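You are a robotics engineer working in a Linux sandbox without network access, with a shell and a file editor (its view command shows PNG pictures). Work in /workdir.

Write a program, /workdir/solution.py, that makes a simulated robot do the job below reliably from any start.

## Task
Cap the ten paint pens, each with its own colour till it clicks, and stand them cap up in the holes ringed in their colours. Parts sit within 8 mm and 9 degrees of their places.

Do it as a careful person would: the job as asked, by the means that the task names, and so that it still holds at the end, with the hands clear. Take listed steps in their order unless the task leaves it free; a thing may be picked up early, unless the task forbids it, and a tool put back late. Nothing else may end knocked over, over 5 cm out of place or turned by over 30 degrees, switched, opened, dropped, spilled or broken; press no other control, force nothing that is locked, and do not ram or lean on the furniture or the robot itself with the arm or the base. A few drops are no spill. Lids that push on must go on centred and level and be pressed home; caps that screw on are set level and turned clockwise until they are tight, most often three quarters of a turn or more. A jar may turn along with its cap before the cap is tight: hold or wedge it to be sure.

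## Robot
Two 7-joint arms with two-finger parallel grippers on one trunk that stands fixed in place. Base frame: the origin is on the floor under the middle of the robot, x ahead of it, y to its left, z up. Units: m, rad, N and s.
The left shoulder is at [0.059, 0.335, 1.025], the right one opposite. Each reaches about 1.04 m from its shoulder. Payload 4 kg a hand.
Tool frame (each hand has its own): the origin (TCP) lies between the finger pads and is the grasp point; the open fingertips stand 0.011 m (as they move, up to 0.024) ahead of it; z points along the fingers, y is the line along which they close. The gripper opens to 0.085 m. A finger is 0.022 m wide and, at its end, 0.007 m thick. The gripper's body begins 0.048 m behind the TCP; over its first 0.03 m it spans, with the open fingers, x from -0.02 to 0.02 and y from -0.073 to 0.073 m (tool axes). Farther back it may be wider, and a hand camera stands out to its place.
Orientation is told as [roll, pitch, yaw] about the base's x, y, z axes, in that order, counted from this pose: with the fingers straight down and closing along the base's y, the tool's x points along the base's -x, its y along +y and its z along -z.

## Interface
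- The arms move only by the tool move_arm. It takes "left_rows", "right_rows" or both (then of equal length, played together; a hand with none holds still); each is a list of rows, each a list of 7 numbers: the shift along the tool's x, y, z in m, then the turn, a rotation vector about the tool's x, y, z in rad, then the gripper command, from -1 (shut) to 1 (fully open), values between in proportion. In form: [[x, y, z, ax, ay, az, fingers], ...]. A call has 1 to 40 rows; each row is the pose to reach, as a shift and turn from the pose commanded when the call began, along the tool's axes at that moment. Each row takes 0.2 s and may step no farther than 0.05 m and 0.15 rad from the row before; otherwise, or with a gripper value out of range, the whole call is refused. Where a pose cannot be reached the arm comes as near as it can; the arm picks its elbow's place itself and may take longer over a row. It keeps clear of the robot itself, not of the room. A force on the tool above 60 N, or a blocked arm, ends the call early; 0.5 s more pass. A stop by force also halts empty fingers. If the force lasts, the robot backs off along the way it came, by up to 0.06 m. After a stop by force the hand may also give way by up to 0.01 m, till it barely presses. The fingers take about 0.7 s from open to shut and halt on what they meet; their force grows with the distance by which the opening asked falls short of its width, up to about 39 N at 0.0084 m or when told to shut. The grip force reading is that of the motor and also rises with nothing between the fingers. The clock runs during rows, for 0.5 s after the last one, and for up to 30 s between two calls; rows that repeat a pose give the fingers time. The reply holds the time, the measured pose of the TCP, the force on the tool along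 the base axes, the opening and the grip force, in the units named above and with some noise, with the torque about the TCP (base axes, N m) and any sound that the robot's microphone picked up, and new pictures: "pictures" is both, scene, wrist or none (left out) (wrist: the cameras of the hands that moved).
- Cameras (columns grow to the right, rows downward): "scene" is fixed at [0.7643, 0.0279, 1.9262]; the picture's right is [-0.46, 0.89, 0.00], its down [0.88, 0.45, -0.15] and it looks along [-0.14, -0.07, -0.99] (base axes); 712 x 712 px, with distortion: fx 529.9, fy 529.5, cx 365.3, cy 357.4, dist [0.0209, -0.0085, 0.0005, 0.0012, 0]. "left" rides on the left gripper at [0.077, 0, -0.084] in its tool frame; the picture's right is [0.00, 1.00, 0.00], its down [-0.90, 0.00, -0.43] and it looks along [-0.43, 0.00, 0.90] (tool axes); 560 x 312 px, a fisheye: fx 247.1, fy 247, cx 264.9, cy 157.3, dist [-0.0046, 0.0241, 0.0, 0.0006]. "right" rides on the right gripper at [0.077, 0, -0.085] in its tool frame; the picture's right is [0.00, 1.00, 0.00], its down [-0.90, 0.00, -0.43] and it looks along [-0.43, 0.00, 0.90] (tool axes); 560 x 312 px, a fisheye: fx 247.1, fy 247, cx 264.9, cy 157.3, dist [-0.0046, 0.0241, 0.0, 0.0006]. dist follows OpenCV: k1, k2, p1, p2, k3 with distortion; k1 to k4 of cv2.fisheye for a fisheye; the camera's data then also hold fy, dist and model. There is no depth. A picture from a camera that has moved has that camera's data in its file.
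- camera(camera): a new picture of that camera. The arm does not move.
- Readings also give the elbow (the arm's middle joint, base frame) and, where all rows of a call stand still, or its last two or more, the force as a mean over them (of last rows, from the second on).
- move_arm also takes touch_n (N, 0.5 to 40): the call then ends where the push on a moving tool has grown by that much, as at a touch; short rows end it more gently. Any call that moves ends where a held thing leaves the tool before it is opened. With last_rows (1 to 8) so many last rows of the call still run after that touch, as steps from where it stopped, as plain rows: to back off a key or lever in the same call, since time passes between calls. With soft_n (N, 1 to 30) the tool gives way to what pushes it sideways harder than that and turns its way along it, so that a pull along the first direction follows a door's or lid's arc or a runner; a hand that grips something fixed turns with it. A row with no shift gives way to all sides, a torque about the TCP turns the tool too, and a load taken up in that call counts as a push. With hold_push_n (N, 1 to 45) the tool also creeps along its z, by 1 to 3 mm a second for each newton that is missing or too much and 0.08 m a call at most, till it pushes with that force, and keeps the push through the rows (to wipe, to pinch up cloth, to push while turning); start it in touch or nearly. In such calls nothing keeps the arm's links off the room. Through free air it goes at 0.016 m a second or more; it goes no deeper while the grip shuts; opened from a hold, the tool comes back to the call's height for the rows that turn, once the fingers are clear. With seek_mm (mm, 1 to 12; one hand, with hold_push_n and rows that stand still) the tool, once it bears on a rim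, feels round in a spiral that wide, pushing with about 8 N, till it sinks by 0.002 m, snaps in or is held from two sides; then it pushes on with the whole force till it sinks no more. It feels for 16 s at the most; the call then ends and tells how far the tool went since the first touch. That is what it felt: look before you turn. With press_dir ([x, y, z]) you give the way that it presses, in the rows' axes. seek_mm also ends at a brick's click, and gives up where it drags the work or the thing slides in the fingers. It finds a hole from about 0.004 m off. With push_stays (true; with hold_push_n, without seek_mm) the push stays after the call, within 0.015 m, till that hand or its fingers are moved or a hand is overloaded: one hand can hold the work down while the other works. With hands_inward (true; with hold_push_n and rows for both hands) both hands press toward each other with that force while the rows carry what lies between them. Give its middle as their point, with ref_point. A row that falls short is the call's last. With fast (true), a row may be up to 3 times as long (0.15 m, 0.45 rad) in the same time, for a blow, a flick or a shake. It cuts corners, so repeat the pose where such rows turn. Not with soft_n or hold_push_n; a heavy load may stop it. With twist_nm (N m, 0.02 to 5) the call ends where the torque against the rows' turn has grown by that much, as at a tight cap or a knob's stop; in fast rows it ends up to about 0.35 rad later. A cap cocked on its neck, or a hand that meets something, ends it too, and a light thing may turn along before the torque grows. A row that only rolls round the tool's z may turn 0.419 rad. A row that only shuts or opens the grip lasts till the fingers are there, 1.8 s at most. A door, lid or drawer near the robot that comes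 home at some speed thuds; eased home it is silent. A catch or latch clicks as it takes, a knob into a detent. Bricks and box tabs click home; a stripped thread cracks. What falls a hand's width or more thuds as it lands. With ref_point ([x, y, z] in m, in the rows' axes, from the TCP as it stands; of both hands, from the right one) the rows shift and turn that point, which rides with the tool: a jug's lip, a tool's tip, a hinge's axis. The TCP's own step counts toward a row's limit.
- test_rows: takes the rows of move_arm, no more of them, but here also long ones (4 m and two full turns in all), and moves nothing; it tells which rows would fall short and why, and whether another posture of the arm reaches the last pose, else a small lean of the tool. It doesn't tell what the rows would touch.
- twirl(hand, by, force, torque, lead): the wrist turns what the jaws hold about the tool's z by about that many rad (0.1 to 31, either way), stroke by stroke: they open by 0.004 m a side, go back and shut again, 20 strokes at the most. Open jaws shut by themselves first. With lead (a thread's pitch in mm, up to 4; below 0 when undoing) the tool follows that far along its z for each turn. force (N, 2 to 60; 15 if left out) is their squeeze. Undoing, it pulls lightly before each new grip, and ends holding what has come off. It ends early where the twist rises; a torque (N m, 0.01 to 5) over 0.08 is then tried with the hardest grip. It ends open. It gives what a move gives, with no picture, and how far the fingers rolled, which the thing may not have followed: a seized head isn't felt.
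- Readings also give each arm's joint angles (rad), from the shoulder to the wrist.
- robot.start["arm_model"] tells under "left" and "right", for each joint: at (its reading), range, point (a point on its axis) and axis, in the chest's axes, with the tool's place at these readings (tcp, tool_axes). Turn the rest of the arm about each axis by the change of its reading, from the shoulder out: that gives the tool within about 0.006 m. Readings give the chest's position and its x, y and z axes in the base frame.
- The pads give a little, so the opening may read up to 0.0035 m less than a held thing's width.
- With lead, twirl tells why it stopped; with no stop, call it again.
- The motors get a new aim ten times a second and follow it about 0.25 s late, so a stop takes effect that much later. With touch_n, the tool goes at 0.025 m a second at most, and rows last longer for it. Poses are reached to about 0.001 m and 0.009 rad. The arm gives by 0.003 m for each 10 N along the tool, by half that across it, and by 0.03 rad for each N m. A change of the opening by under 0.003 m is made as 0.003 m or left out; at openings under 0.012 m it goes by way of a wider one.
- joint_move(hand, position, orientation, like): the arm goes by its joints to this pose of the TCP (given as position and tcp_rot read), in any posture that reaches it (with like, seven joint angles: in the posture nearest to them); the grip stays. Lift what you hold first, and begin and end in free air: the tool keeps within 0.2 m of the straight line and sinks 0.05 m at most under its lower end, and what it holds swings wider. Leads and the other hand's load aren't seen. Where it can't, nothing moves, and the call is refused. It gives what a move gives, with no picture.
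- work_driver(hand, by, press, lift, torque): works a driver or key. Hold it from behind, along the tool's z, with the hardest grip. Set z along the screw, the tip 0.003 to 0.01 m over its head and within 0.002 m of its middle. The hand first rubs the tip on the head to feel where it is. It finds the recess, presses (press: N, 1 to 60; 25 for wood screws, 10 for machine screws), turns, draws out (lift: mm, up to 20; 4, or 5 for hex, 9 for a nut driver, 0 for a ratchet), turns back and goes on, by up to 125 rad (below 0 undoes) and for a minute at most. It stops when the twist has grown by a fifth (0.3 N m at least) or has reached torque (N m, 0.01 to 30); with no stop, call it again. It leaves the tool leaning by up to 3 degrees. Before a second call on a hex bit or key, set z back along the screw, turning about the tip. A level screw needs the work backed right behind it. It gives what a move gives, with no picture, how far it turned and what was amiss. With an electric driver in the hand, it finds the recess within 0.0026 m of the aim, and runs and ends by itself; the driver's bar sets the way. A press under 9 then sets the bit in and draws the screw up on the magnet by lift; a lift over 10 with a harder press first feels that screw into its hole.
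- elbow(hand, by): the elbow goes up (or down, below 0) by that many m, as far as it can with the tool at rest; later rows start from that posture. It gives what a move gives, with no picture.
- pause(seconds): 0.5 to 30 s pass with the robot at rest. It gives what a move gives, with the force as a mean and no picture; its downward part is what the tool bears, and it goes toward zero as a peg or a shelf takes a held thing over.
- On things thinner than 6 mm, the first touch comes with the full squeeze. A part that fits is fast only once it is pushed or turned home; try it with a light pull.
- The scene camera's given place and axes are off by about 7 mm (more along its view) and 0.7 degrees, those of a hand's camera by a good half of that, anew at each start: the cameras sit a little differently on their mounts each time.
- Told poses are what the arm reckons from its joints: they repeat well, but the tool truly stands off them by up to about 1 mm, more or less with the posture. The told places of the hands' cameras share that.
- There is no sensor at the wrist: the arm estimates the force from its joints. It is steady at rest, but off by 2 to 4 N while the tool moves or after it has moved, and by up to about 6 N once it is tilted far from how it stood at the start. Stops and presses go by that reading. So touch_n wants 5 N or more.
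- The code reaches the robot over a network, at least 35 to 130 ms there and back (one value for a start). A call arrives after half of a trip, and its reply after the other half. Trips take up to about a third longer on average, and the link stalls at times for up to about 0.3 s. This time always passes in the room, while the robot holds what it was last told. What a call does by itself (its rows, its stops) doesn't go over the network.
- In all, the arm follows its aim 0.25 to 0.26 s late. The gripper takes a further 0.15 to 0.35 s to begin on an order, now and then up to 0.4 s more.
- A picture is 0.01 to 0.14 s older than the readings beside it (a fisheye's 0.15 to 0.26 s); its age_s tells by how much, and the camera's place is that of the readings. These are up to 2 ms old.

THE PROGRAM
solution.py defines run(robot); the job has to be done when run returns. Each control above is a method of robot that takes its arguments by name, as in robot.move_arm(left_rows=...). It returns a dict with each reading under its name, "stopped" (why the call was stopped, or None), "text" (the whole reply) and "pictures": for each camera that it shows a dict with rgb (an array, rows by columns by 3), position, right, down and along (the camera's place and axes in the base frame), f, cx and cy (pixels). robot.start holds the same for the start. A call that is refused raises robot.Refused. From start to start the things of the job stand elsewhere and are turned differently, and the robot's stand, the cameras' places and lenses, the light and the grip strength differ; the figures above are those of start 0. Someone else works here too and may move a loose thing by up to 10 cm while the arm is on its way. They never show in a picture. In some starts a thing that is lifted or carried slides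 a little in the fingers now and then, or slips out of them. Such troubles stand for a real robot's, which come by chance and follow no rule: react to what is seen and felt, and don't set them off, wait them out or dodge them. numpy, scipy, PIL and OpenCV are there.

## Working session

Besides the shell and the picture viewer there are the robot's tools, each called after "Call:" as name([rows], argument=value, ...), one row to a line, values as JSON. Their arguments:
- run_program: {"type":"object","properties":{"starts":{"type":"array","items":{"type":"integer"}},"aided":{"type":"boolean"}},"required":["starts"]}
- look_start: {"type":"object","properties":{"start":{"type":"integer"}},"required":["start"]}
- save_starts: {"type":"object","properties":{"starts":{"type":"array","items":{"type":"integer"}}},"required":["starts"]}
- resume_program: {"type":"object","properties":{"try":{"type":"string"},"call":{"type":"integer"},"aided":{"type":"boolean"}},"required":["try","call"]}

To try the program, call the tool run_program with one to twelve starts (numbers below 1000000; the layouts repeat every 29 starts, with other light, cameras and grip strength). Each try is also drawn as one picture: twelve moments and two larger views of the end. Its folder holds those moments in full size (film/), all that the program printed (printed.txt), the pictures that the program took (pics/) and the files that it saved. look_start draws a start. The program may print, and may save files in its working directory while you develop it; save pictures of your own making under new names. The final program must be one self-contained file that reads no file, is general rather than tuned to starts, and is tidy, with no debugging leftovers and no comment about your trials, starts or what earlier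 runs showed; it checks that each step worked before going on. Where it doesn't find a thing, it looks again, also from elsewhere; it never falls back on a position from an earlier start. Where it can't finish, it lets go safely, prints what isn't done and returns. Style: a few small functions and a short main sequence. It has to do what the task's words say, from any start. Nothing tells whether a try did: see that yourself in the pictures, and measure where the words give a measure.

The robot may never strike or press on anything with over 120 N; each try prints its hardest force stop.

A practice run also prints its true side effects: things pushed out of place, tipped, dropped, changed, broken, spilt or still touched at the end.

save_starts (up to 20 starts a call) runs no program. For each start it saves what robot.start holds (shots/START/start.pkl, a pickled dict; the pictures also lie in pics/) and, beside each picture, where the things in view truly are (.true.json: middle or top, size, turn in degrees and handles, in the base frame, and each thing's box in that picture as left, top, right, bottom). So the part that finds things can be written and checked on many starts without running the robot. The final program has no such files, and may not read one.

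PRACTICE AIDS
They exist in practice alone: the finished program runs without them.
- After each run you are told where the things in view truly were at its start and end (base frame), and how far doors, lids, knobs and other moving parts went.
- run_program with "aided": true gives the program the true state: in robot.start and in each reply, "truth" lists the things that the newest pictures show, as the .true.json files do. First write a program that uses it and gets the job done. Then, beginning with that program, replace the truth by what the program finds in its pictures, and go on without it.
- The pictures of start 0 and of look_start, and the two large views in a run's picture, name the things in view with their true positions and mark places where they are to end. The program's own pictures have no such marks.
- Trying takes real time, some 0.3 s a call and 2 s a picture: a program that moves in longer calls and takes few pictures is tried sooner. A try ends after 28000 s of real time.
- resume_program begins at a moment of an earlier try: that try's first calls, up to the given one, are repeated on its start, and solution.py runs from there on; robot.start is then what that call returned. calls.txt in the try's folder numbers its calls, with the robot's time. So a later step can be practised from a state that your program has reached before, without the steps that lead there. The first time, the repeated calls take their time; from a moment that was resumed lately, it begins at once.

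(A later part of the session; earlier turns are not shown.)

```bash
cd /workdir && ls && wc -l src/*.py && cat src/a_geo.py src/b_see.py
```

```text
base.py
c1.py
c2.py
c3.py
cache
cols.pkl
cols2.pkl
ctx.sh
dbg.py
drops.py
e1.py
e2.py
e3.py
e4.py
e5.py
e6.py
e7.py
e8.py
edit.py
ev_drop.py
ev_find.py
ev_hand.out
ev_hand.py
ev_near.py
exp.py
exp2.py
firstshort.py
grips.py
holds.py
joints.pkl
kin.py
lg.sh
log.txt
mk.sh
mkcache.py
mock.py
model.py
outl.py
pics
pics.pkl
presses.py
probe1.py
probe2.py
probe3.py
probe4.py
runs
rv.py
shots
show.py
slides.py
sol.py
sol_ev.py
solution.py
src
src_v1
src_v2
src_v3
start0
states.pkl
t1.py
t2.py
t25.py
t3.py
t30.py
t31.py
t32.py
t33.py
t34.py
t35.py
t36.py
t37.py
t38.py
t39.py
t4.py
t40.py
t41.py
t42.py
t43.py
t44.py
t45.py
t46.py
t47.py
t48.py
t49.py
t50.py
t51.py
t52.py
t53.py
t54.py
t55.py
t56.py
t57.py
tk.py
tv1.py
tv2.py
tv3.py
tv4.py
util.py
v
variants.py
vis0.py
  141 src/a_geo.py
  209 src/b_see.py
  248 src/c_hand.py
  222 src/d_table.py
  199 src/e_plan.py
  305 src/f_job.py
   27 src/g_run.py
 1351 total
"""Caps ten paint pens and stands each in the hole ringed in its colour.

A pose is a 4x4 matrix in the base frame. A pen's x axis points to its nib, a cap's to its closed end.
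"""
import contextlib
import copy
import itertools
from dataclasses import dataclass, replace

import cv2
import numpy as np
from numpy.linalg import inv, norm
from scipy.optimize import least_squares
from scipy.spatial.transform import Rotation

TABLE_Z, TRAY_FLOOR, RACK_HEIGHT, STAND_HEIGHT, HOLE_DEPTH = 0.760, 0.006, 0.021, 0.042, 0.032
PEN_R, PEN_HALF, CAP_R, CAP_HALF, CAP_SEAT = 0.0075, 0.064, 0.0085, 0.020, 0.0507
TRAY_HALF, STAND_HALF = np.array([0.090, 0.130]), np.array([0.128, 0.047])
PEGS = [(-0.064, 0.068), (0, 0.068), (0.064, 0.068), (-0.032, 0.1035), (0.032, 0.1035)]
UPPER_ARM, FOREARM, WRIST = 0.421, 0.314, 0.310
CAMERA = np.array([0.077, 0, -0.084])
SAFE_Z, REST_JOINTS = 1.05, (0, 0.6, 0, 0.8, 0, 1.7, 0)

PAINTS = {'red': (175, 38, 46), 'orange': (205, 75, 44), 'yellow': (200, 162, 24), 'green': (56, 132, 42),
          'teal': (32, 125, 100), 'blue': (40, 70, 142), 'purple': (66, 41, 86), 'pink': (190, 74, 95),
          'brown': (76, 49, 41), 'black': (40, 40, 40)}
GROUNDS = {'cloth': (46, 48, 57), 'wood': (150, 122, 86), 'pale wood': (160, 140, 115), 'dark wood': (75, 55, 34),
           'mat': (100, 152, 112), 'white': (190, 185, 176)}
SHEENS = [('black', (32, 26, 19)), ('brown', (46, 28, 20)), ('brown', (88, 70, 67))]  # mirroring wood or a lamp
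HOLES = {colour: np.array([0.046 * (i % 5) - (0.0805 if i < 5 else 0.1035), 0.023 if i < 5 else -0.023, 0])
         for i, colour in enumerate(PAINTS)}

rng = np.random.default_rng(0)


# ---------------------------------------------------------------- geometry

def place(shift=(0, 0, 0), turn=(0, 0, 0)):
    """Poses (one or many) from shifts and rotation vectors."""
    shift, turn = np.broadcast_arrays(np.asarray(shift, float), np.asarray(turn, float))
    pose = np.tile(np.eye(4), shift.shape[:-1] + (1, 1))
    pose[..., :3, :3], pose[..., :3, 3] = Rotation.from_rotvec(turn.copy()).as_matrix(), shift
    return pose


def shift(x=0.0, y=0.0, z=0.0):
    return place(np.stack(np.broadcast_arrays(x, y, z), -1))


def turn(axis, degrees):
    return place(turn=np.radians(degrees)[..., None] * np.eye(3)['xyz'.index(axis)])


def steps(pose):
    """The shift and rotation vector of poses, side by side."""
    return np.concatenate([pose[..., :3, 3], Rotation.from_matrix(pose[..., :3, :3]).as_rotvec()], -1)


def offset(pose, others, metres, radians):
    """How far other poses lie from a pose, in units of the given shift and turn."""
    return norm(steps(inv(pose) @ others) / np.repeat((metres, radians), 3), axis=-1)


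def apply(pose, points):
    return points @ np.swapaxes(pose[..., :3, :3], -1, -2) + pose[..., None, :3, 3]


def unit(v):
    return v / (norm(v, axis=-1, keepdims=True) + 1e-12)


def corners(low, high):
    return np.array(list(itertools.product(*zip(low, high))))


def rod(*rings):
    """Points round a body on the x axis, given as (x, radius) pairs."""
    angle = np.linspace(0, 2 * np.pi, 24, endpoint=False)
    return np.vstack([np.c_[np.full(24, x), r * np.cos(angle), r * np.sin(angle)] for x, r in rings])


def beads(start, end, radius):
    """A row of balls (x, y, z, radius) from start to end."""
    count = int(norm(np.subtract(end, start)) / max(0.6 * radius, 0.003)) + 2
    return np.c_[np.linspace(start, end, count), np.full(count, radius)]


def border(half, z, radius):
    x, y = half - radius
    loop = [(x, y, z), (x, -y, z), (-x, -y, z), (-x, y, z), (x, y, z)]
    return np.vstack([beads(a, b, radius) for a, b in zip(loop, loop[1:])])


@dataclass(eq=False)
class Thing:
    kind: str
    colour: str = ''
    pose: np.ndarray = None
    misses: tuple = ()

    def __str__(self):
        return ' '.join(filter(None, ('the', self.colour, self.kind)))

    def parts(self, label_up=False):
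        """Convex pieces of the thing: the colours that each shows, and points that span it."""
        paint, white = (self.colour,), ('white',)
        barrel, cap = rod((-PEN_HALF, PEN_R), (0.032, PEN_R)), rod((-CAP_HALF, CAP_R), (CAP_HALF, CAP_R))
        bands = [rod((-PEN_HALF, PEN_R), (-0.053, PEN_R)), rod((0.019, PEN_R), (0.032, PEN_R))] if label_up else [barrel]
        body = [*((paint, band) for band in bands), (paint + white, barrel)]
        if self.kind == 'cap':
            return [(paint, cap)]
        if self.kind == 'pen':
            return [*body, (white, rod((0.032, 0.0066), (0.044, 0.0066), (0.055, 0.003))), (paint, rod((0.055, 0.0025), (PEN_HALF, 0.001)))]
        if self.kind == 'capped pen':
            return [*body, (paint, cap + (CAP_SEAT, 0, 0))]
        if self.kind == 'tray':
            return [(('wood', 'pale wood', 'dark wood'), corners((*-TRAY_HALF, 0), (*TRAY_HALF, 0.0095)))]
        return [((colour,), rod((0, 0.0183))[:, ::-1] + at) for colour, at in HOLES.items()]

    def pieces(self):
        """Convex pieces that cover the thing where it is."""
        if self.kind == 'stand':
            return [apply(self.pose, corners((*-STAND_HALF, -STAND_HEIGHT), (*STAND_HALF, 0)))]
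        return [apply(self.pose, points) for _, points in self.parts()]

    def balls(self):
        """Balls that fill the thing where it is."""
        if self.kind == 'cap':
            balls = beads((-0.0135, 0, 0), (0.0135, 0, 0), CAP_R)
        elif self.kind == 'tray':
            outward = np.sign(self.pose[1, 3])
            pegs = [beads((x, y * outward, 0.008), (x, y * outward, 0.0175), 0.0045) for x, y in PEGS]
            racks = [beads((x, -0.12 * outward, 0.016), (x, 0.038 * outward, 0.016), 0.003) for x in (-0.051, 0.019)]
            balls = np.vstack([border(TRAY_HALF, 0.008, 0.002), *pegs, *racks])
        elif self.kind == 'stand':
            balls = np.vstack([border(STAND_HALF + 0.002, -0.007, 0.009), border(STAND_HALF + 0.002, -0.024, 0.009),
                               border(STAND_HALF, -0.021, 0.021), border(STAND_HALF - 0.015, -0.021, 0.021)])
        else:
            balls = beads((-0.058, 0, 0), (0.054 if self.kind == 'pen' else 0.065, 0, 0), PEN_R)
        return np.c_[apply(self.pose, balls[:, :3]), balls[:, 3]]


# ---------------------------------------------------------------- seeing

def cloth_tint(tone):
    """How the tint of each pixel differs from the table cloth's, and whether it is about as dark."""
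    tint = cv2.blur(tone, (5, 5)) - np.log(np.add(GROUNDS['cloth'], 12, dtype=np.float32))
    shade = tint.mean(-1, keepdims=True)
    return tint - shade, np.abs(shade[..., 0]) < 0.55


def white_balance(rgb):
    """Gains that give the table cloth its usual tint."""
    tint, dark = cloth_tint(np.log(rgb.astype(np.float32) + 12))
    cast = np.zeros(3)
    for reach in (0.10, 0.065, 0.04, 0.04):
        near = tint[dark & (norm(tint - cast, axis=-1) < reach)]
        cast = near.mean(0) if len(near) else cast
    return np.exp(-1.25 * cast).astype(np.float32)


def even_light(tone):
    """Takes out the slow drift of tint across a picture, as the cloth shows it."""
    tint, dark = cloth_tint(tone)
    cast = 0
    for reach in (0.07, 0.04):
        cloth = (dark & (norm(tint - cast, axis=-1) < reach)).astype(np.float32)
        cast = cv2.blur(tint * cloth[..., None], (71, 71)) / (cv2.blur(cloth, (71, 71))[..., None] + 0.02)
    return tone - cast


def colour_shares(tone):
    """For each known colour, how likely each pixel is to show it, allowing for shade, gloss and grain."""
    odds = dict.fromkeys([*PAINTS, *GROUNDS], 0)
    for name, rgb in [*PAINTS.items(), *GROUNDS.items(), *SHEENS]:
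        gloss = 8 if name in PAINTS else 0
        mean = np.add(rgb, 12.0 + gloss)
        shade, shine = 0.33 * np.array(rgb) / mean, (3 + 1.5 * gloss) / mean
        spread = np.outer(shade, shade) + np.outer(shine, shine) + np.diag((1.5 / mean) ** 2 + 0.028 ** 2)
        whiten = np.linalg.cholesky(inv(spread)).astype(np.float32)
        miss = (((tone - np.log(mean).astype(np.float32)) @ whiten) ** 2).sum(-1)
        odds[name] += np.linalg.det(whiten) * (1 if name in PAINTS else 2) * (1 + miss / 8) ** -5.5
    total = sum(odds.values()) + 0.15
    shares = {name: (value / total).astype(np.float32) for name, value in odds.items()}
    sides = shares['cloth'], 1 - shares['cloth'] - shares['black'] - shares['brown']
    for name in ('black', 'brown'):  # the blurred edge between cloth and anything brighter looks like these
        shares[name] *= 1 - np.minimum(*(cv2.dilate(side, np.ones((5, 5))) for side in sides))
    return shares


def outline(points, eye, spacing):
    """Evenly spaced points on a convex piece's outline as seen from eye, with their outward normals."""
    middle = points.mean(0)
    ahead = unit(middle - eye)
    across = np.linalg.svd(ahead[None])[2][1:]
    flat = (points - eye) @ across.T / ((points - eye) @ ahead)[:, None] * norm(middle - eye)
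    hull = cv2.convexHull(flat.astype(np.float32) * 1000, returnPoints=False)[:, 0]
    hull = np.r_[hull, hull[0]]
    way = np.r_[0, np.cumsum(norm(np.diff(flat[hull], axis=0), axis=1))]
    stops = np.linspace(0, way[-1], int(np.clip(way[-1] / spacing, 10, 90)), endpoint=False)
    edge = np.column_stack([np.interp(stops, way, axis) for axis in points[hull].T])
    normal = unit(np.cross(np.roll(edge, -1, 0) - np.roll(edge, 1, 0), edge - eye))
    return edge, normal * np.sign((normal * (edge - middle)).sum())


class View:
    """One picture from a hand's fisheye camera. depth tells how far one can see at each pixel, given the blockers."""

    def __init__(self, picture, hand, blockers=()):
        self.picture, self.hand = picture, hand
        self.told = place(picture['position'])
        self.told[:3, :3] = np.column_stack([picture[axis] for axis in ('right', 'down', 'along')])
        self.rgb = cv2.GaussianBlur(picture['rgb'].astype(np.float32), (0, 0), 0.6) * hand.gain
        self.shares = colour_shares(even_light(np.log(self.rgb + 12)))
        rows, columns = np.indices(self.rgb.shape[:2])
        self.depth = np.float32(9) * (np.hypot(columns - picture['cx'], rows - picture['cy']) < 1.1 * picture['f'])
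        for points in blockers:
            covered = self.cover([points])
            self.depth[covered] = self.depth[covered].clip(max=self.distance(points.mean(0)) - 0.015)

    @property
    def pose(self):
        return self.told @ self.hand.mount

    def pixels(self, points, pose=None):
        pic = self.picture
        local = apply(inv(self.pose if pose is None else pose), points)
        off_axis = norm(local[..., :2], axis=-1) + 1e-9
        angle = np.arctan2(off_axis, local[..., 2])
        bent = angle * np.polyval([*pic['dist'][::-1], 1], angle ** 2)
        return local[..., :2] * (bent / off_axis)[..., None] * (pic['f'], pic['fy']) + (pic['cx'], pic['cy'])

    def distance(self, points):
        return norm(points - self.pose[:3, 3], axis=-1)

    def sample(self, image, points, method=cv2.INTER_LINEAR):
        return cv2.remap(image, self.pixels(points).astype(np.float32), None, method)

    def shows(self, points):
        return self.sample(self.depth, points, cv2.INTER_NEAREST) > self.distance(points)

    def share(self, looks):
        """How likely each pixel is to show one of these colours, with thin glints filled in."""
        return cv2.morphologyEx(sum(self.shares[name] for name in looks), cv2.MORPH_CLOSE, np.ones((7, 7)))

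    def cover(self, pieces, margin=0):
        """The pixels that convex pieces cover."""
        covered = np.zeros(self.depth.shape, np.uint8)
        for points in pieces:
            if apply(inv(self.pose), points)[:, 2].min() > 0.005:
                cv2.fillPoly(covered, [np.round(self.pixels(outline(points, self.pose[:3, 3], 0.002)[0])).astype(np.int32)], 1)
        return cv2.dilate(covered, None, iterations=margin) > 0

    def without(self, pieces, margin=0):
        """The same view with the pixels left out that convex pieces cover."""
        view = copy.copy(self)
        view.depth = self.depth * ~self.cover(pieces, margin)
        return view


def maximise(merit, spread, rounds=10, count=100):
    """Cross-entropy search round zero; returns the best trial."""
    best, mean, scatter = np.zeros(len(spread)), np.zeros(len(spread)), np.eye(len(spread))
    for _ in range(rounds):
        trials = np.vstack([best, mean, rng.multivariate_normal(mean, scatter, count)])
        elite = trials[np.argsort(-merit(trials * spread))[:count // 7]]
        scatter = 0.2 * scatter + 0.4 * np.cov(elite.T) + 0.3 * (elite - mean).T @ (elite - mean) / len(elite)
        best, mean = elite[0], elite.mean(0)
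    return best * spread


def grounds_round(looks):
    """The colours that surround a thing of these colours where it lies on the table."""
    return [name for name in GROUNDS if name not in (*looks, 'white')]


def marks_of(parts, pose, view, lying):
    """For each part in sight: layers to read, probes across its outline, their weight and whether it is all paint."""
    eye = (inv(pose) @ view.pose[:, 3])[:3]
    for looks, points in parts:
        edge, normal = outline(points, eye, 0.003)
        pixel = normal * norm(edge - eye, axis=1, keepdims=True) / view.picture['f']
        probes = edge + np.array([-3.0, -1.0, 1.0, 3.0, 6.0])[:, None, None] * pixel
        seen = view.shows(apply(pose, probes[:4])).all(0)
        if seen.any():
            clutter = (1 - view.share(grounds_round(looks))) * (view.depth > 1) if lying else 0 * view.depth
            layers = np.dstack([np.where(view.depth > 0, view.share(looks), np.nan), clutter, np.sqrt(view.rgb)])
            yield view, layers, probes[:, seen], max(norm(eye), 0.2) ** -4, 'white' not in looks


def fit(parts, guess, views, spread, stiffness=0.005, lying=False):
    """Moves a thing from its guessed pose till its outlines meet the colour edges in the views.

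    spread gives the expected error along and about the thing's axes. Returns the pose and the match, 0 to 1;
    a thing that is lying matches less amid clutter, and any thing less where little of it shows.
    """
    marks = [mark for view in views for mark in marks_of(parts, guess, view, lying)]
    if not marks:
        return guess, 0.0
    weights, painted = np.repeat([mark[3:] for mark in marks], [mark[2].shape[1] for mark in marks], 0).T
    weights = weights / max(weights.sum(), 20 * weights.max())

    def read(moves):
        poses = guess @ place(moves[:, :3], moves[:, 3:])
        found = [view.sample(layers, apply(poses, probes.reshape(-1, 3))).reshape(len(poses), 5, -1, 5) for view, layers, probes, *_ in marks]
        deep, inner, outer, far, beyond = np.concatenate(found, 2).swapaxes(0, 1)
        wide, fine = np.nan_to_num((deep - far)[..., 0]), np.nan_to_num((inner - outer)[..., 0])
        sharp = np.tanh(norm((inner - outer)[..., 2:], axis=-1) / 5)
        return 0.6 * wide + 0.4 * fine + sharp * wide.clip(0), wide * (1 - 0.7 * beyond[..., 1])

    spread = np.asarray(spread, float) + 1e-9
    move = maximise(lambda m: read(m)[0] @ weights - stiffness * ((m / spread) ** 2).sum(1), spread)
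    shown = read(move[None])[1][0] * weights
    whole, paint = shown.sum(), shown @ painted * weights.sum() / (weights @ painted + 1e-9)
    return guess @ place(move[:3], move[3:]), np.sqrt(max(whole, 0) * max(paint, 0))


def from_above(views, looks, xs, ys, height):
    """A map of how much a level plane shows these colours; the nearest views count most."""
    grid = np.stack(np.meshgrid(xs, ys, [height], indexing='ij'), -1)[:, :, 0]
    weights = [view.shows(grid) / view.distance(grid) ** 4 for view in views]
    return sum(w * view.sample(view.share(looks), grid) for view, w in zip(views, weights)) / (sum(weights) + 1)


def front_edge(views):
    """The x at which the table cloth begins."""
    xs = np.arange(0.34, 0.72, 0.003)
    cloth = from_above(views, ('cloth',), xs, np.arange(-0.55, 0.55, 0.005), TABLE_Z).mean(1)
    return xs[8 + np.convolve(cloth, np.repeat((1, -1), 8), 'valid').argmax()]


def scan(parts, views, height, low, high, yaws, count=3, cell=0.003):
    """The likeliest level poses of a thing at this height, with its middle between low and high."""
    shapes = [(looks, *outline(points, np.array([0, 0, 10.0]), 0.009)) for looks, points in parts]
    pad = int(max(norm(edge, axis=1).max() for _, edge, _ in shapes) / cell) + 5
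    xs, ys = (np.arange(a - pad * cell, b + pad * cell, cell) for a, b in zip(low, high))
    maps = {looks: [from_above(views, names, xs, ys, height) for names in (looks, grounds_round(looks))] for looks, _ in parts}
    rows, columns = len(xs) - 2 * pad, len(ys) - 2 * pad
    scores = np.zeros((len(yaws), rows, columns), np.float32)
    for (score, yaw), (looks, edge, normal) in itertools.product(zip(scores, yaws), shapes):
        for shown, offset in zip(maps[looks], (-0.004, 0.007)):
            for i, j, _ in np.round(apply(turn('z', yaw), edge + offset * normal) / cell).astype(int) + pad:
                score += shown[i:i + rows, j:j + columns]
    poses = []
    for _ in range(count):
        k, i, j = np.unravel_index(scores.argmax(), scores.shape)
        poses.append(shift(xs[i + pad], ys[j + pad], height) @ turn('z', yaws[k]))
        scores[:, max(i - 8, 0):i + 9, max(j - 8, 0):j + 9] = -np.inf
    return poses
```

```bash
cd /workdir && cat src/c_hand.py src/d_table.py
```

```text
# ---------------------------------------------------------------- the arms

class Setback(Exception):
    """A step did not work out; what is known of the things is up to date, so it can be tried anew."""


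class Hindrance(Setback):
    """A setback that trying anew will not mend until other pens are out of the way."""


def fingertip(width):
    return 0.0245 - 0.0135 * (width / 0.085) ** 2


def hand_boxes(width, inner=None):
    """Boxes (low, high) that make up the +y half of a hand; inner takes in what the pads sweep as they shut."""
    gap, tip = width / 2, fingertip(width)
    return np.array([[(-0.011, inner or gap, tip - 0.010), (0.011, gap + 0.007, tip)],
                     [(-0.011, inner or gap, tip - 0.042), (0.011, gap + 0.013, tip - 0.007)],
                     [(-0.018, gap, -0.048), (0.018, gap + 0.034, tip - 0.042)],
                     [(-0.020, -0.020, -0.100), (0.020, max(0.065, gap + 0.03), -0.045)],
                     [(-0.056, -0.020, -0.140), (0.040, 0.040, -0.080)],
                     [(0.040, -0.017, -0.125), (0.099, 0.018, -0.080)],
                     [(-0.080, -0.020, -0.330), (0.046, 0.046, -0.140)]])


def clearance(poses, boxes, balls):
    """For each tool pose, the least gap between the boxes, mirrored in y, and balls given as x, y, z, radius."""
    local = apply(inv(poses), balls[:, :3]).astype(np.float32)
    x, y, z = local[..., 0], np.abs(local[..., 1]), local[..., 2]
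    least = np.full(len(poses), 1.0)
    for low, high in boxes.astype(np.float32):
        dx, dy, dz = (np.maximum(a - v, v - b) for a, b, v in zip(low, high, (x, y, z)))
        gaps = np.sqrt(dx.clip(0) ** 2 + dy.clip(0) ** 2 + dz.clip(0) ** 2) + np.maximum(np.maximum(dx, dy), dz).clip(max=0)
        least = np.minimum(least, (gaps - balls[:, 3]).min(1, initial=1.0))
    return least


def box_corners(boxes):
    return [corners(*box) * (1, side, 1) for box in boxes for side in (1, -1)]


def over(value, limit, scale):
    return (np.maximum(value - limit, 0) / scale) ** 2


def aim(target, distance, heading=0, tilt=0, twist=0):
    """A tool pose that points at target, tilted from straight down toward heading, the camera on the far side."""
    return place(target) @ turn('z', heading) @ turn('y', -tilt) @ turn('x', 180) @ turn('z', twist) @ shift(z=-distance)


class Hand:
    """One arm with its gripper and camera. hold is its load's pose in the tool frame; shunned are poses that led to a setback."""

    def __init__(self, name, start):
        self.name, self.side = name, 1 if name == 'left' else -1
        self.shoulder = start['chest position'] + np.array(start['arm_model'][name]['point'][1]) @ start['chest axes']
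        self.gain = white_balance(start['pictures'][name]['rgb'])
        self.mount, self.opening, self.load, self.hold, self.shunned = np.eye(4), 0.03, None, None, []
        self.read(start)

    def read(self, reply):
        self.pose = place(reply[self.name + '_position'], Rotation.from_euler('xyz', reply[self.name + '_tcp_rot']).as_rotvec())
        self.pose = self.pose @ turn('y', 180)
        self.width, self.joints, self.elbow = (reply[f'{self.name}_{key}'] for key in ('grip_width', 'joint angles', 'elbow'))
        if self.load:
            self.load.pose = self.pose @ self.hold

    def take(self, thing, pose):
        """Notes that the fingers hold a thing in about this pose."""
        self.load, self.hold = thing, centred(inv(self.pose) @ pose)
        thing.pose = self.pose @ self.hold

    def posture(self, poses):
        """With the elbow up: the stretch from shoulder to wrist, the wrist's bend, its downward share and its roll."""
        x, z = poses[..., :3, 0], poses[..., :3, 2]
        wrist = poses[..., :3, 3] - WRIST * z - self.shoulder
        stretch, outward = norm(wrist, axis=-1), unit(wrist * (1, 1, 0))
        at_wrist = np.arccos(((stretch ** 2 + FOREARM ** 2 - UPPER_ARM ** 2) / (2 * stretch * FOREARM)).clip(-1, 1))
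        slope = np.arcsin(wrist[..., 2] / stretch) - at_wrist
        ahead = (z * outward).sum(-1)
        bend = np.arccos((ahead * np.cos(slope) + z[..., 2] * np.sin(slope)).clip(-1, 1))
        droop = ahead * np.sin(slope) - z[..., 2] * np.cos(slope)
        level = outward - (ahead / (1.001 - z[..., 2]))[..., None] * (z - (0, 0, 1))
        roll = np.arctan2((np.cross(level, x) * z).sum(-1), (level * x).sum(-1)) - 0.8 * np.cross(outward, z)[..., 2]
        return stretch, bend, droop, (roll * self.side + np.pi) % (2 * np.pi) - np.pi

    def strain(self, poses):
        """0 for easy poses, about 2 at the edge of the arm's range and far more beyond it."""
        stretch, bend, droop, roll = self.posture(poses)
        return (over(stretch, 0.66, 0.05) + over(stretch, 0.72, 0.003) + over(-stretch, -0.38, 0.05)
                + over(bend, 1.5, 0.3) + over(bend, 1.85, 0.03) + over(-droop, -0.4, 0.2)
                + over(np.abs(roll), 1.2, 1.2) + over(np.abs(roll), 2.6, 0.08)
                + sum(3 * np.exp(-offset(pose, poses, 0.15, 0.4) ** 2) for pose in self.shunned))

    def elbow_sags(self):
        sideways = unit(np.cross(self.pose[:3, 3] - WRIST * self.pose[:3, 2] - self.shoulder, (0, 0, 1)))
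        return abs((self.elbow - self.shoulder) @ sideways) > 0.1

    def raised(self, pose, height):
        """The pose lifted to a height, and drawn in where it would then be out of reach."""
        if height <= pose[2, 3]:
            return pose
        pose = shift(z=height - pose[2, 3]) @ pose
        wrist = pose[:3, 3] - WRIST * pose[:3, 2] - self.shoulder
        excess = norm(wrist[:2]) - np.sqrt(max(0.71 ** 2 - wrist[2] ** 2, 0))
        return place(-max(excess, 0) * unit(wrist * (1, 1, 0))) @ pose

    def legs(self, goals):
        """For each goal in turn, the poses a row apart that lead there, rolling the way the last joint can."""
        legs, last_joint = [], self.joints[6]
        for start, goal in zip([self.pose, *goals], goals):
            change = inv(start) @ goal
            swing = unit(np.cross((0, 0, 1), change[:3, 2])) * np.arccos(change[2, 2].clip(-1, 1))
            twist = steps(place(turn=-swing) @ change)[5]
            if abs(twist) + norm(swing) > 0.3:
                wanted = (self.posture(goal)[3] - last_joint) * self.side
                twist += 2 * np.pi * np.round((wanted - twist) / (2 * np.pi))
            last_joint += twist * self.side
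            count = int(max(norm(change[:3, 3]) / 0.048, np.hypot(norm(swing), twist) / 0.145)) + 1
            part = np.arange(1, count + 1)[:, None] / count
            legs.append(start @ place(part * change[:3, 3], part * swing) @ place(turn=part * (0, 0, twist)))
        return legs

    def boxes(self):
        return hand_boxes(max(self.width, self.opening))

    def pieces(self):
        return [apply(self.pose, points) for points in box_corners(hand_boxes(self.width))]

    def balls(self, pose=np.eye(4), loaded=False):
        """Balls along the edges of the hand, and through its load if asked, were the hand at this pose."""
        edges = [np.linspace(points[k], points[k + 1], 5) for points in box_corners(self.boxes()) for k in (0, 2, 4, 6)]
        balls = np.c_[apply(pose, np.vstack(edges)), np.full(5 * len(edges), 0.001)]
        return np.vstack([balls, replace(self.load, pose=pose @ self.hold).balls()]) if loaded and self.load else balls


def in_step(routes):
    """The poses of each hand, row by row, such that all hands begin each leg of their routes together."""
    legs = {hand: hand.legs(goals) for hand, goals in routes.items()}
    counts = np.max([[len(leg) for leg in way] for way in legs.values()], 0)
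    return {hand: np.concatenate([leg[np.arange(count).clip(max=len(leg) - 1)] for leg, count in zip(way, counts)])
            for hand, way in legs.items()}


def as_rows(hand, moves):
    """The argument that has a hand make these shifts and turns."""
    return {hand.name + '_rows': np.c_[moves, np.full(len(moves), hand.opening / 0.0425 - 1)].tolist()}


def unwrapped(moves):
    """The same moves, with rotation vectors that go on past half a turn instead of flipping."""
    moves = moves.copy()
    for last, vector in zip(moves[:, 3:], moves[1:, 3:]):
        vector[:] = min(vector, vector - 2 * np.pi * unit(vector), key=lambda option: norm(option - last))
    return moves


def crowding(routes):
    """0 where the hands and their loads keep well clear of each other along their routes."""
    paths = in_step(routes)
    return sum(over(-clearance(inv(paths[a]) @ paths[b], b.boxes(), a.balls(loaded=True)), -0.03, 0.01).sum()
               for a, b in itertools.permutations(paths))


class Rig:
    """Both arms; every move keeps the hands' readings up to date."""

    def __init__(self, robot):
        self.robot = robot
        self.hands = [Hand(name, robot.start) for name in ('left', 'right')]

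    def other(self, hand):
        return self.hands[hand is self.hands[0]]

    def holder(self, thing):
        return next((hand for hand in self.hands if hand.load is thing), None)

    def call(self, control, **arguments):
        try:
            reply = control(**arguments)
        except self.robot.Refused as refusal:
            raise Setback(f'a move was refused: {refusal}') from None
        for hand in self.hands:
            hand.read(reply)
        for hand in self.hands:
            if hand.load and hand.width < 0.009:
                lost, hand.load = hand.load, None
                lost.pose = None
                raise Setback(f'{lost} slipped from the {hand.name} hand')
        return reply

    def move(self, routes, settle=0, **options):
        """Moves each given hand through its list of poses, then rests for settle rows."""
        paths = in_step(routes)
        length, origins = max(map(len, paths.values())) + settle, {hand: hand.pose for hand in routes}
        for first in range(0, length, 40):
            for hand, path in paths.items():
                poses = path[np.arange(first, min(first + 40, length)).clip(max=len(path) - 1)]
                options.update(as_rows(hand, steps(inv(origins[hand]) @ poses)))
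                origins[hand] = poses[-1]
            reply = self.call(self.robot.move_arm, **options)
            if reply['stopped']:
                break
        return reply

    def go(self, routes, settle=2):
        """A move through free air, which has to arrive."""
        stopped = self.move(routes, settle)['stopped']
        for hand, route in routes.items():
            if stopped or offset(hand.pose, route[-1], 0.006, 0.05) > 1:
                hand.shunned.append(route[-1])
                raise Setback(f'the {hand.name} hand did not get to its goal ({stopped or "out of reach"})')

    def falling_short(self, routes):
        """The hands that could not follow their routes."""
        rows = {}
        for hand, path in in_step(routes).items():
            rows.update(as_rows(hand, unwrapped(steps(inv(hand.pose) @ path))[::-len(path) // 40][::-1]))
        try:
            verdict = self.robot.test_rows(**rows)['text']
        except self.robot.Refused:  # too long a way to be tested
            return []
        return [hand for hand in routes if f'{hand.name} hand would fall short' in verdict]

    def lift_elbows(self):
        for hand in self.hands:
            if hand.elbow_sags():
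                self.call(self.robot.elbow, hand=hand.name, by=0.3)

    def unwind(self):
        """Takes the arms by their joints into the posture of rest, where the robot finds a way; the tools stay."""
        for hand in self.hands:
            with contextlib.suppress(self.robot.Refused):
                hand.read(self.robot.joint_move(hand=hand.name, position=hand.pose[:3, 3].tolist(),
                                                orientation=[0, 0, np.pi], like=list(REST_JOINTS)))

    def fingers(self, hand, opening):
        hand.opening = opening
        self.move({hand: [hand.pose]})

    def pieces(self):
        return [piece for hand in self.hands for piece in hand.pieces()]

    def look(self, *hands):
        return [View(self.robot.camera(camera=hand.name)['pictures'][hand.name], hand, self.pieces()) for hand in hands]


# ---------------------------------------------------------------- the table

class Table:
    """What is known of the things. A thing's pose is None while it is lost."""

    def __init__(self, edge):
        self.edge = edge
        self.stand, self.trays = Thing('stand'), [Thing('tray'), Thing('tray')]
        self.pens = {colour: Thing('pen', colour) for colour in PAINTS}
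        self.caps = {colour: Thing('cap', colour) for colour in PAINTS}
        self.stood = []

    def things(self, but=()):
        every = [self.stand, *self.trays, *self.pens.values(), *self.caps.values()]
        return [thing for thing in every if thing.pose is not None and thing not in but]

    def balls(self, but=()):
        return np.vstack([np.zeros((0, 4))] + [thing.balls() for thing in self.things(but)])

    def floor(self, point):
        """The height of what lies under a point."""
        tops = [(tray, TRAY_HALF, TRAY_FLOOR) for tray in self.trays] + [(self.stand, STAND_HALF, STAND_HEIGHT)]
        return TABLE_Z + max([0] + [height for thing, half, height in tops if thing.pose is not None
                                    and (np.abs((inv(thing.pose) @ (*point[:3], 1))[:2]) < half).all()])

    def resting(self, pose, height):
        """The pose moved up or down to this height over what lies under it."""
        return shift(z=self.floor(pose[:3, 3]) + height - pose[2, 3]) @ pose

    def settled(self, thing):
        """The pose that a thing takes when it is let go just over the table."""
        x, y, z = thing.pose[:3, 0]
        level = place(thing.pose[:3, 3]) @ turn('z', np.degrees(np.arctan2(y, x)))
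        if abs(z) < 0.7:
            return self.resting(level, CAP_R)
        return self.resting(level, CAP_HALF if thing.kind == 'cap' else PEN_HALF) @ turn('y', -90 * np.sign(z))

    def seat(self, colour):
        """The pose of a pen that stands in its hole."""
        return self.stand.pose @ place(HOLES[colour]) @ shift(z=PEN_HALF - HOLE_DEPTH) @ turn('y', -90)

    def strip(self, margin=0.0):
        """The low and high corner of the stretch of cloth along the table's front where the work lies."""
        return np.array([self.edge - min(margin, 0.005), -0.62 - margin]), np.array([self.edge + 0.29 + margin, 0.62 + margin])

    def guesses(self, thing, views, low, high):
        """Poses between low and high in which the thing may rest."""
        if thing.kind == 'stand':
            return scan(thing.parts(), views, TABLE_Z + STAND_HEIGHT, low, high, np.arange(0, 360, 4), 1)
        if thing.kind == 'tray':
            return scan(thing.parts(), views, TABLE_Z, low, high, np.arange(-40, 41, 4), 1)
        if thing.kind == 'cap':
            end = [((thing.colour,), rod((0, CAP_R))[:, ::-1])]
            return ([self.resting(pose, CAP_R) for pose in scan(thing.parts(), views, TABLE_Z + 0.011, low, high, np.arange(0, 180, 15), 4)]
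                    + [self.resting(pose, CAP_HALF) @ turn('y', -90) for pose in scan(end, views, TABLE_Z + 0.036, low, high, [0], 3)])
        return [self.resting(pose, RACK_HEIGHT - TRAY_FLOOR if self.floor(pose[:3, 3]) == TABLE_Z + TRAY_FLOOR else CAP_R)
                for pose in scan(thing.parts(), views, TABLE_Z + 0.018, low, high, np.arange(0, 360, 6), 3)]

    def unhidden(self, thing, views, height=TABLE_Z):
        """The views without what might be mistaken for a thing at this height."""
        hiders = [pen for pen in self.pens.values() if pen.colour in self.stood or (thing.kind, thing.colour) == ('cap', pen.colour)]
        if thing is not self.stand and height < TABLE_Z + STAND_HEIGHT:
            hiders.append(self.stand)
        pieces = [piece for other in hiders if other.pose is not None for piece in other.pieces()]
        return [view.without(pieces, 1) for view in views]

    def put(self, thing, pose):
        thing.pose = pose
        if thing is self.stand and pose is not None:
            for colour in self.stood:
                self.pens[colour].pose = self.seat(colour)

    def lose(self, thing, reason):
        """Notes that a thing is not where it was thought to be."""
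        thing.misses, thing.pose = (*thing.misses, thing.pose[:2, 3]), None
        return Setback(f'{thing} {reason}')

    def doubt(self, thing, pose):
        """What speaks against a find at this pose: the clutter behind the strip, earlier misses, a ring or another thing there."""
        doubt = 0.12 * (pose[0, 3] > self.strip()[1][0]) + 0.08 * sum(norm(pose[:2, 3] - miss) < 0.02 for miss in thing.misses)
        if thing.colour:
            others, own = self.balls(but=[thing, self.stand, *self.trays]), replace(thing, pose=pose).balls()
            doubt += 0.3 * (norm(others[:, None, :3] - own[:, :3], axis=2) < 0.008).any()
            if self.stand.pose is not None:
                doubt += 0.2 * (norm(pose[:2, 3] - self.seat(thing.colour)[:2, 3]) < 0.018)
        return doubt

    def fallen(self, thing, views, low, high):
        """Poses with their match in which a thing may have come to rest on other things or on the stand."""
        searches = [(TABLE_Z + height, low, high) for height in (0.012, 0.03)]
        if self.stand.pose is not None:
            searches.append((TABLE_Z + STAND_HEIGHT + CAP_R, self.stand.pose[:2, 3] - 0.13, self.stand.pose[:2, 3] + 0.13))
        for height, *area in searches:
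            shown = self.unhidden(thing, views, height)
            for guess in scan(thing.parts(), shown, height, *area, np.arange(0, 360, 15 if thing.kind == 'cap' else 6)):
                if height < TABLE_Z + STAND_HEIGHT:
                    pose, match = tumble(thing, tumble(thing, guess, shown, 0.004)[0], shown, 0.002)
                    yield pose, match - 0.03
                elif self.floor(guess[:3, 3]) == TABLE_Z + STAND_HEIGHT:
                    yield slide(thing, slide(thing, guess, shown, 0.004)[0], shown, 0.0015)

    def find(self, thing, views, low, high, lost=False):
        """Looks for a thing between low and high; sets its pose, or None."""
        shown = self.unhidden(thing, views)
        finds = [slide(thing, guess, shown, 0.004) for guess in self.guesses(thing, shown, low, high)]
        if thing.pose is not None:
            pose, match = slide(thing, thing.pose, self.unhidden(thing, views, thing.pose[2, 3]), 0.004)
            finds.append((pose, match + 0.08))
        if lost:
            finds += self.fallen(thing, views, low, high)
        pose = max(finds, key=lambda find: find[1] - 2 * self.doubt(thing, find[0]))[0]
        shown = self.unhidden(thing, views, pose[2, 3])
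        pose, match = slide(thing, pose, shown, 0.0015)
        if thing.colour and (propped := tumble(thing, pose, shown, 0.003))[1] > match + (0.03 if lost else 0.1):
            pose, match = propped
        thing.match = match; thing.last = pose
        self.put(thing, pose if match - self.doubt(thing, pose) > 0.42 else None)

    def recheck(self, thing, views):
        """Confirms and refines a thing's pose from close by."""
        views = self.unhidden(thing, views, thing.pose[2, 3])
        pose, match = slide(thing, slide(thing, thing.pose, views, 0.004)[0], views, 0.0015)
        thing.match = match
        if match - self.doubt(thing, pose) < 0.3:
            raise self.lose(thing, 'is not where it was')
        self.put(thing, pose)

    def refresh(self, thing, views, but):
        """Brings a thing and its neighbours up to date."""
        for other in self.things(but=[thing, *but]):
            gap = norm(other.balls()[:, :3] - thing.pose[:3, 3], axis=1).min()
            if other.kind in ('cap', 'tray') and gap < 0.05:
                pose, match = slide(other, other.pose, views, 0.0015)
                other.pose = pose if match > 0.5 else other.pose
            elif other is self.stand and gap < 0.15:
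                other.match = slide(other, other.pose, self.unhidden(other, views), 0.002)[1]
                if other.match < 0.15 and sum(view.shows(apply(other.pose, np.array([list(HOLES.values())]))).sum() for view in views) > 3:
                    raise self.lose(other, 'has been moved')
        self.recheck(thing, views)

    def find_all(self, views, but=(), margin=0.0):
        self.find(self.stand, views, *self.strip())
        for tray, side in zip(self.trays, (1, -1)):
            self.find(tray, views, (self.edge + 0.04, 0.3 * side - 0.25), (self.edge + 0.27, 0.3 * side + 0.25))
        for thing in [*self.pens.values(), *self.caps.values()]:
            if thing not in but and thing.colour not in self.stood:
                lost = margin > 0 and thing.pose is None
                self.find(thing, views, *self.strip(margin * lost), lost)


def fit_lying(thing, guess, views, spread):
    """Fits a thing on the table; a pen may have rolled its label to the top."""
    pose, match = fit(thing.parts(), guess, views, spread, 0.002, lying=True)
    if 'pen' in thing.kind and match < 0.55:
        return max((pose, match), fit(thing.parts(label_up=True), guess, views, spread, 0.002, lying=True), key=lambda found: found[1])
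    return pose, match


def slide(thing, guess, views, error):
    """Fits a thing that rests on a level surface, where it can only shift and swivel."""
    up, size = np.abs(guess[2, :3]) > 0.7, {'cap': 0.03, 'stand': 0.2, 'tray': 0.2}.get(thing.kind, 0.1)
    return fit_lying(thing, guess, views, np.r_[error * ~up, error / size * up * (0, 1, 1)])


def tumble(thing, guess, views, error):
    """Fits a cap or pen that may be propped up on something."""
    size = 0.03 if thing.kind == 'cap' else 0.1
    return fit_lying(thing, guess, views, error * np.array([1, 1, 2, 0, 2.5 / size, 1 / size]))


def fit_held(hand, views):
    """Fits a hand's load, which most likely sits as it did, but may have slid or swivelled between the pads.

    Returns its pose and the match.
    """
    load, pads = hand.load, hand.pose @ shift(z=TIP - 0.01)
    parts, points = load.parts(), np.vstack([points for _, points in load.parts()])
    best = fit(parts, load.pose, views, (0.0015, 0.0005, 0.0015, 0, 0.025, 0.005), 0.01)
    for angle, depth in itertools.product((0, -10, 10, -22, 22, -36, 36), (0, -0.012, 0.012)):
        if (abs(angle) <= 10 and not depth) or best[1] < 0.4:
            guess = pads @ shift(z=depth) @ turn('y', angle) @ inv(pads) @ load.pose
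            pose, _ = fit(parts, guess, views, (0.005, 0.0003, 0.005, 0, 0.06, 0.003))
            pose, match = fit(parts, pose, views, (0.001, 0.0005, 0.001, 0, 0.02, 0.005))
            slid = norm(apply(pose - load.pose, points), axis=1).mean()
            best = max(best, (pose, match - min(8 * slid, 0.06)), key=lambda found: found[1])
    return best


def ring_sightings(view, stand):
    """Where the view shows the middles of the stand's rings: pairs of a place on the stand and a pixel."""
    guess = scan(stand.parts(), [view], stand.pose[2, 3], stand.pose[:2, 3] - 0.03, stand.pose[:2, 3] + 0.03,
                 np.degrees(steps(stand.pose)[5]) + np.arange(-4, 5, 2), 1)[0]
    pose = fit(stand.parts(), guess, [view], (0.003, 0.003, 0.003, 0.01, 0.01, 0.02))[0]
    for (looks, points), hole in zip(stand.parts(), HOLES.values()):
        if view.shows(apply(pose, (points - hole) * 1.3 + hole)[None]).all():
            ring, match = fit([(looks, points - hole)], pose @ place(hole), [view], (0.001, 0.001, 0, 0, 0, 0))
            if match > 0.5:
                yield hole, view.pixels(ring[None, :3, 3])[0]


def solve_mounts(hands, views, stand):
    """Corrects where the cameras sit on the hands, so that all views agree on the stand; tells whether they do."""
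    sightings = [(view, *map(np.array, zip(*seen))) for view in views if (seen := list(ring_sightings(view, stand)))]
    if any(sum(len(holes) for view, holes, _ in sightings if view.hand is hand) < 12 for hand in hands):
        return False
    level = place((*stand.pose[:2, 3], TABLE_Z + STAND_HEIGHT), (0, 0, steps(stand.pose)[5]))
    expected = np.array([(1, 1, 0.0015, 0.01, 0.01, 1)] + [(0.004,) * 3 + (0.007,) * 3] * 2).ravel()

    def misses(x):
        moved, *mounts = place(*np.split(x.reshape(3, 6), 2, axis=1))
        return np.concatenate([(view.pixels(apply(level @ moved, holes), view.told @ mounts[hands.index(view.hand)]) - pixels).ravel()
                               for view, holes, pixels in sightings] + [0.5 * x / expected])

    best = least_squares(misses, np.zeros(18), x_scale=0.01, loss='soft_l1', f_scale=0.5)
    solve_mounts.last=best,sightings,level
    if best.fun[:-18].std() > 0.8:
        return False
    moved, hands[0].mount, hands[1].mount = place(*np.split(best.x.reshape(3, 6), 2, axis=1))
    stand.pose = level @ moved
    return True
```

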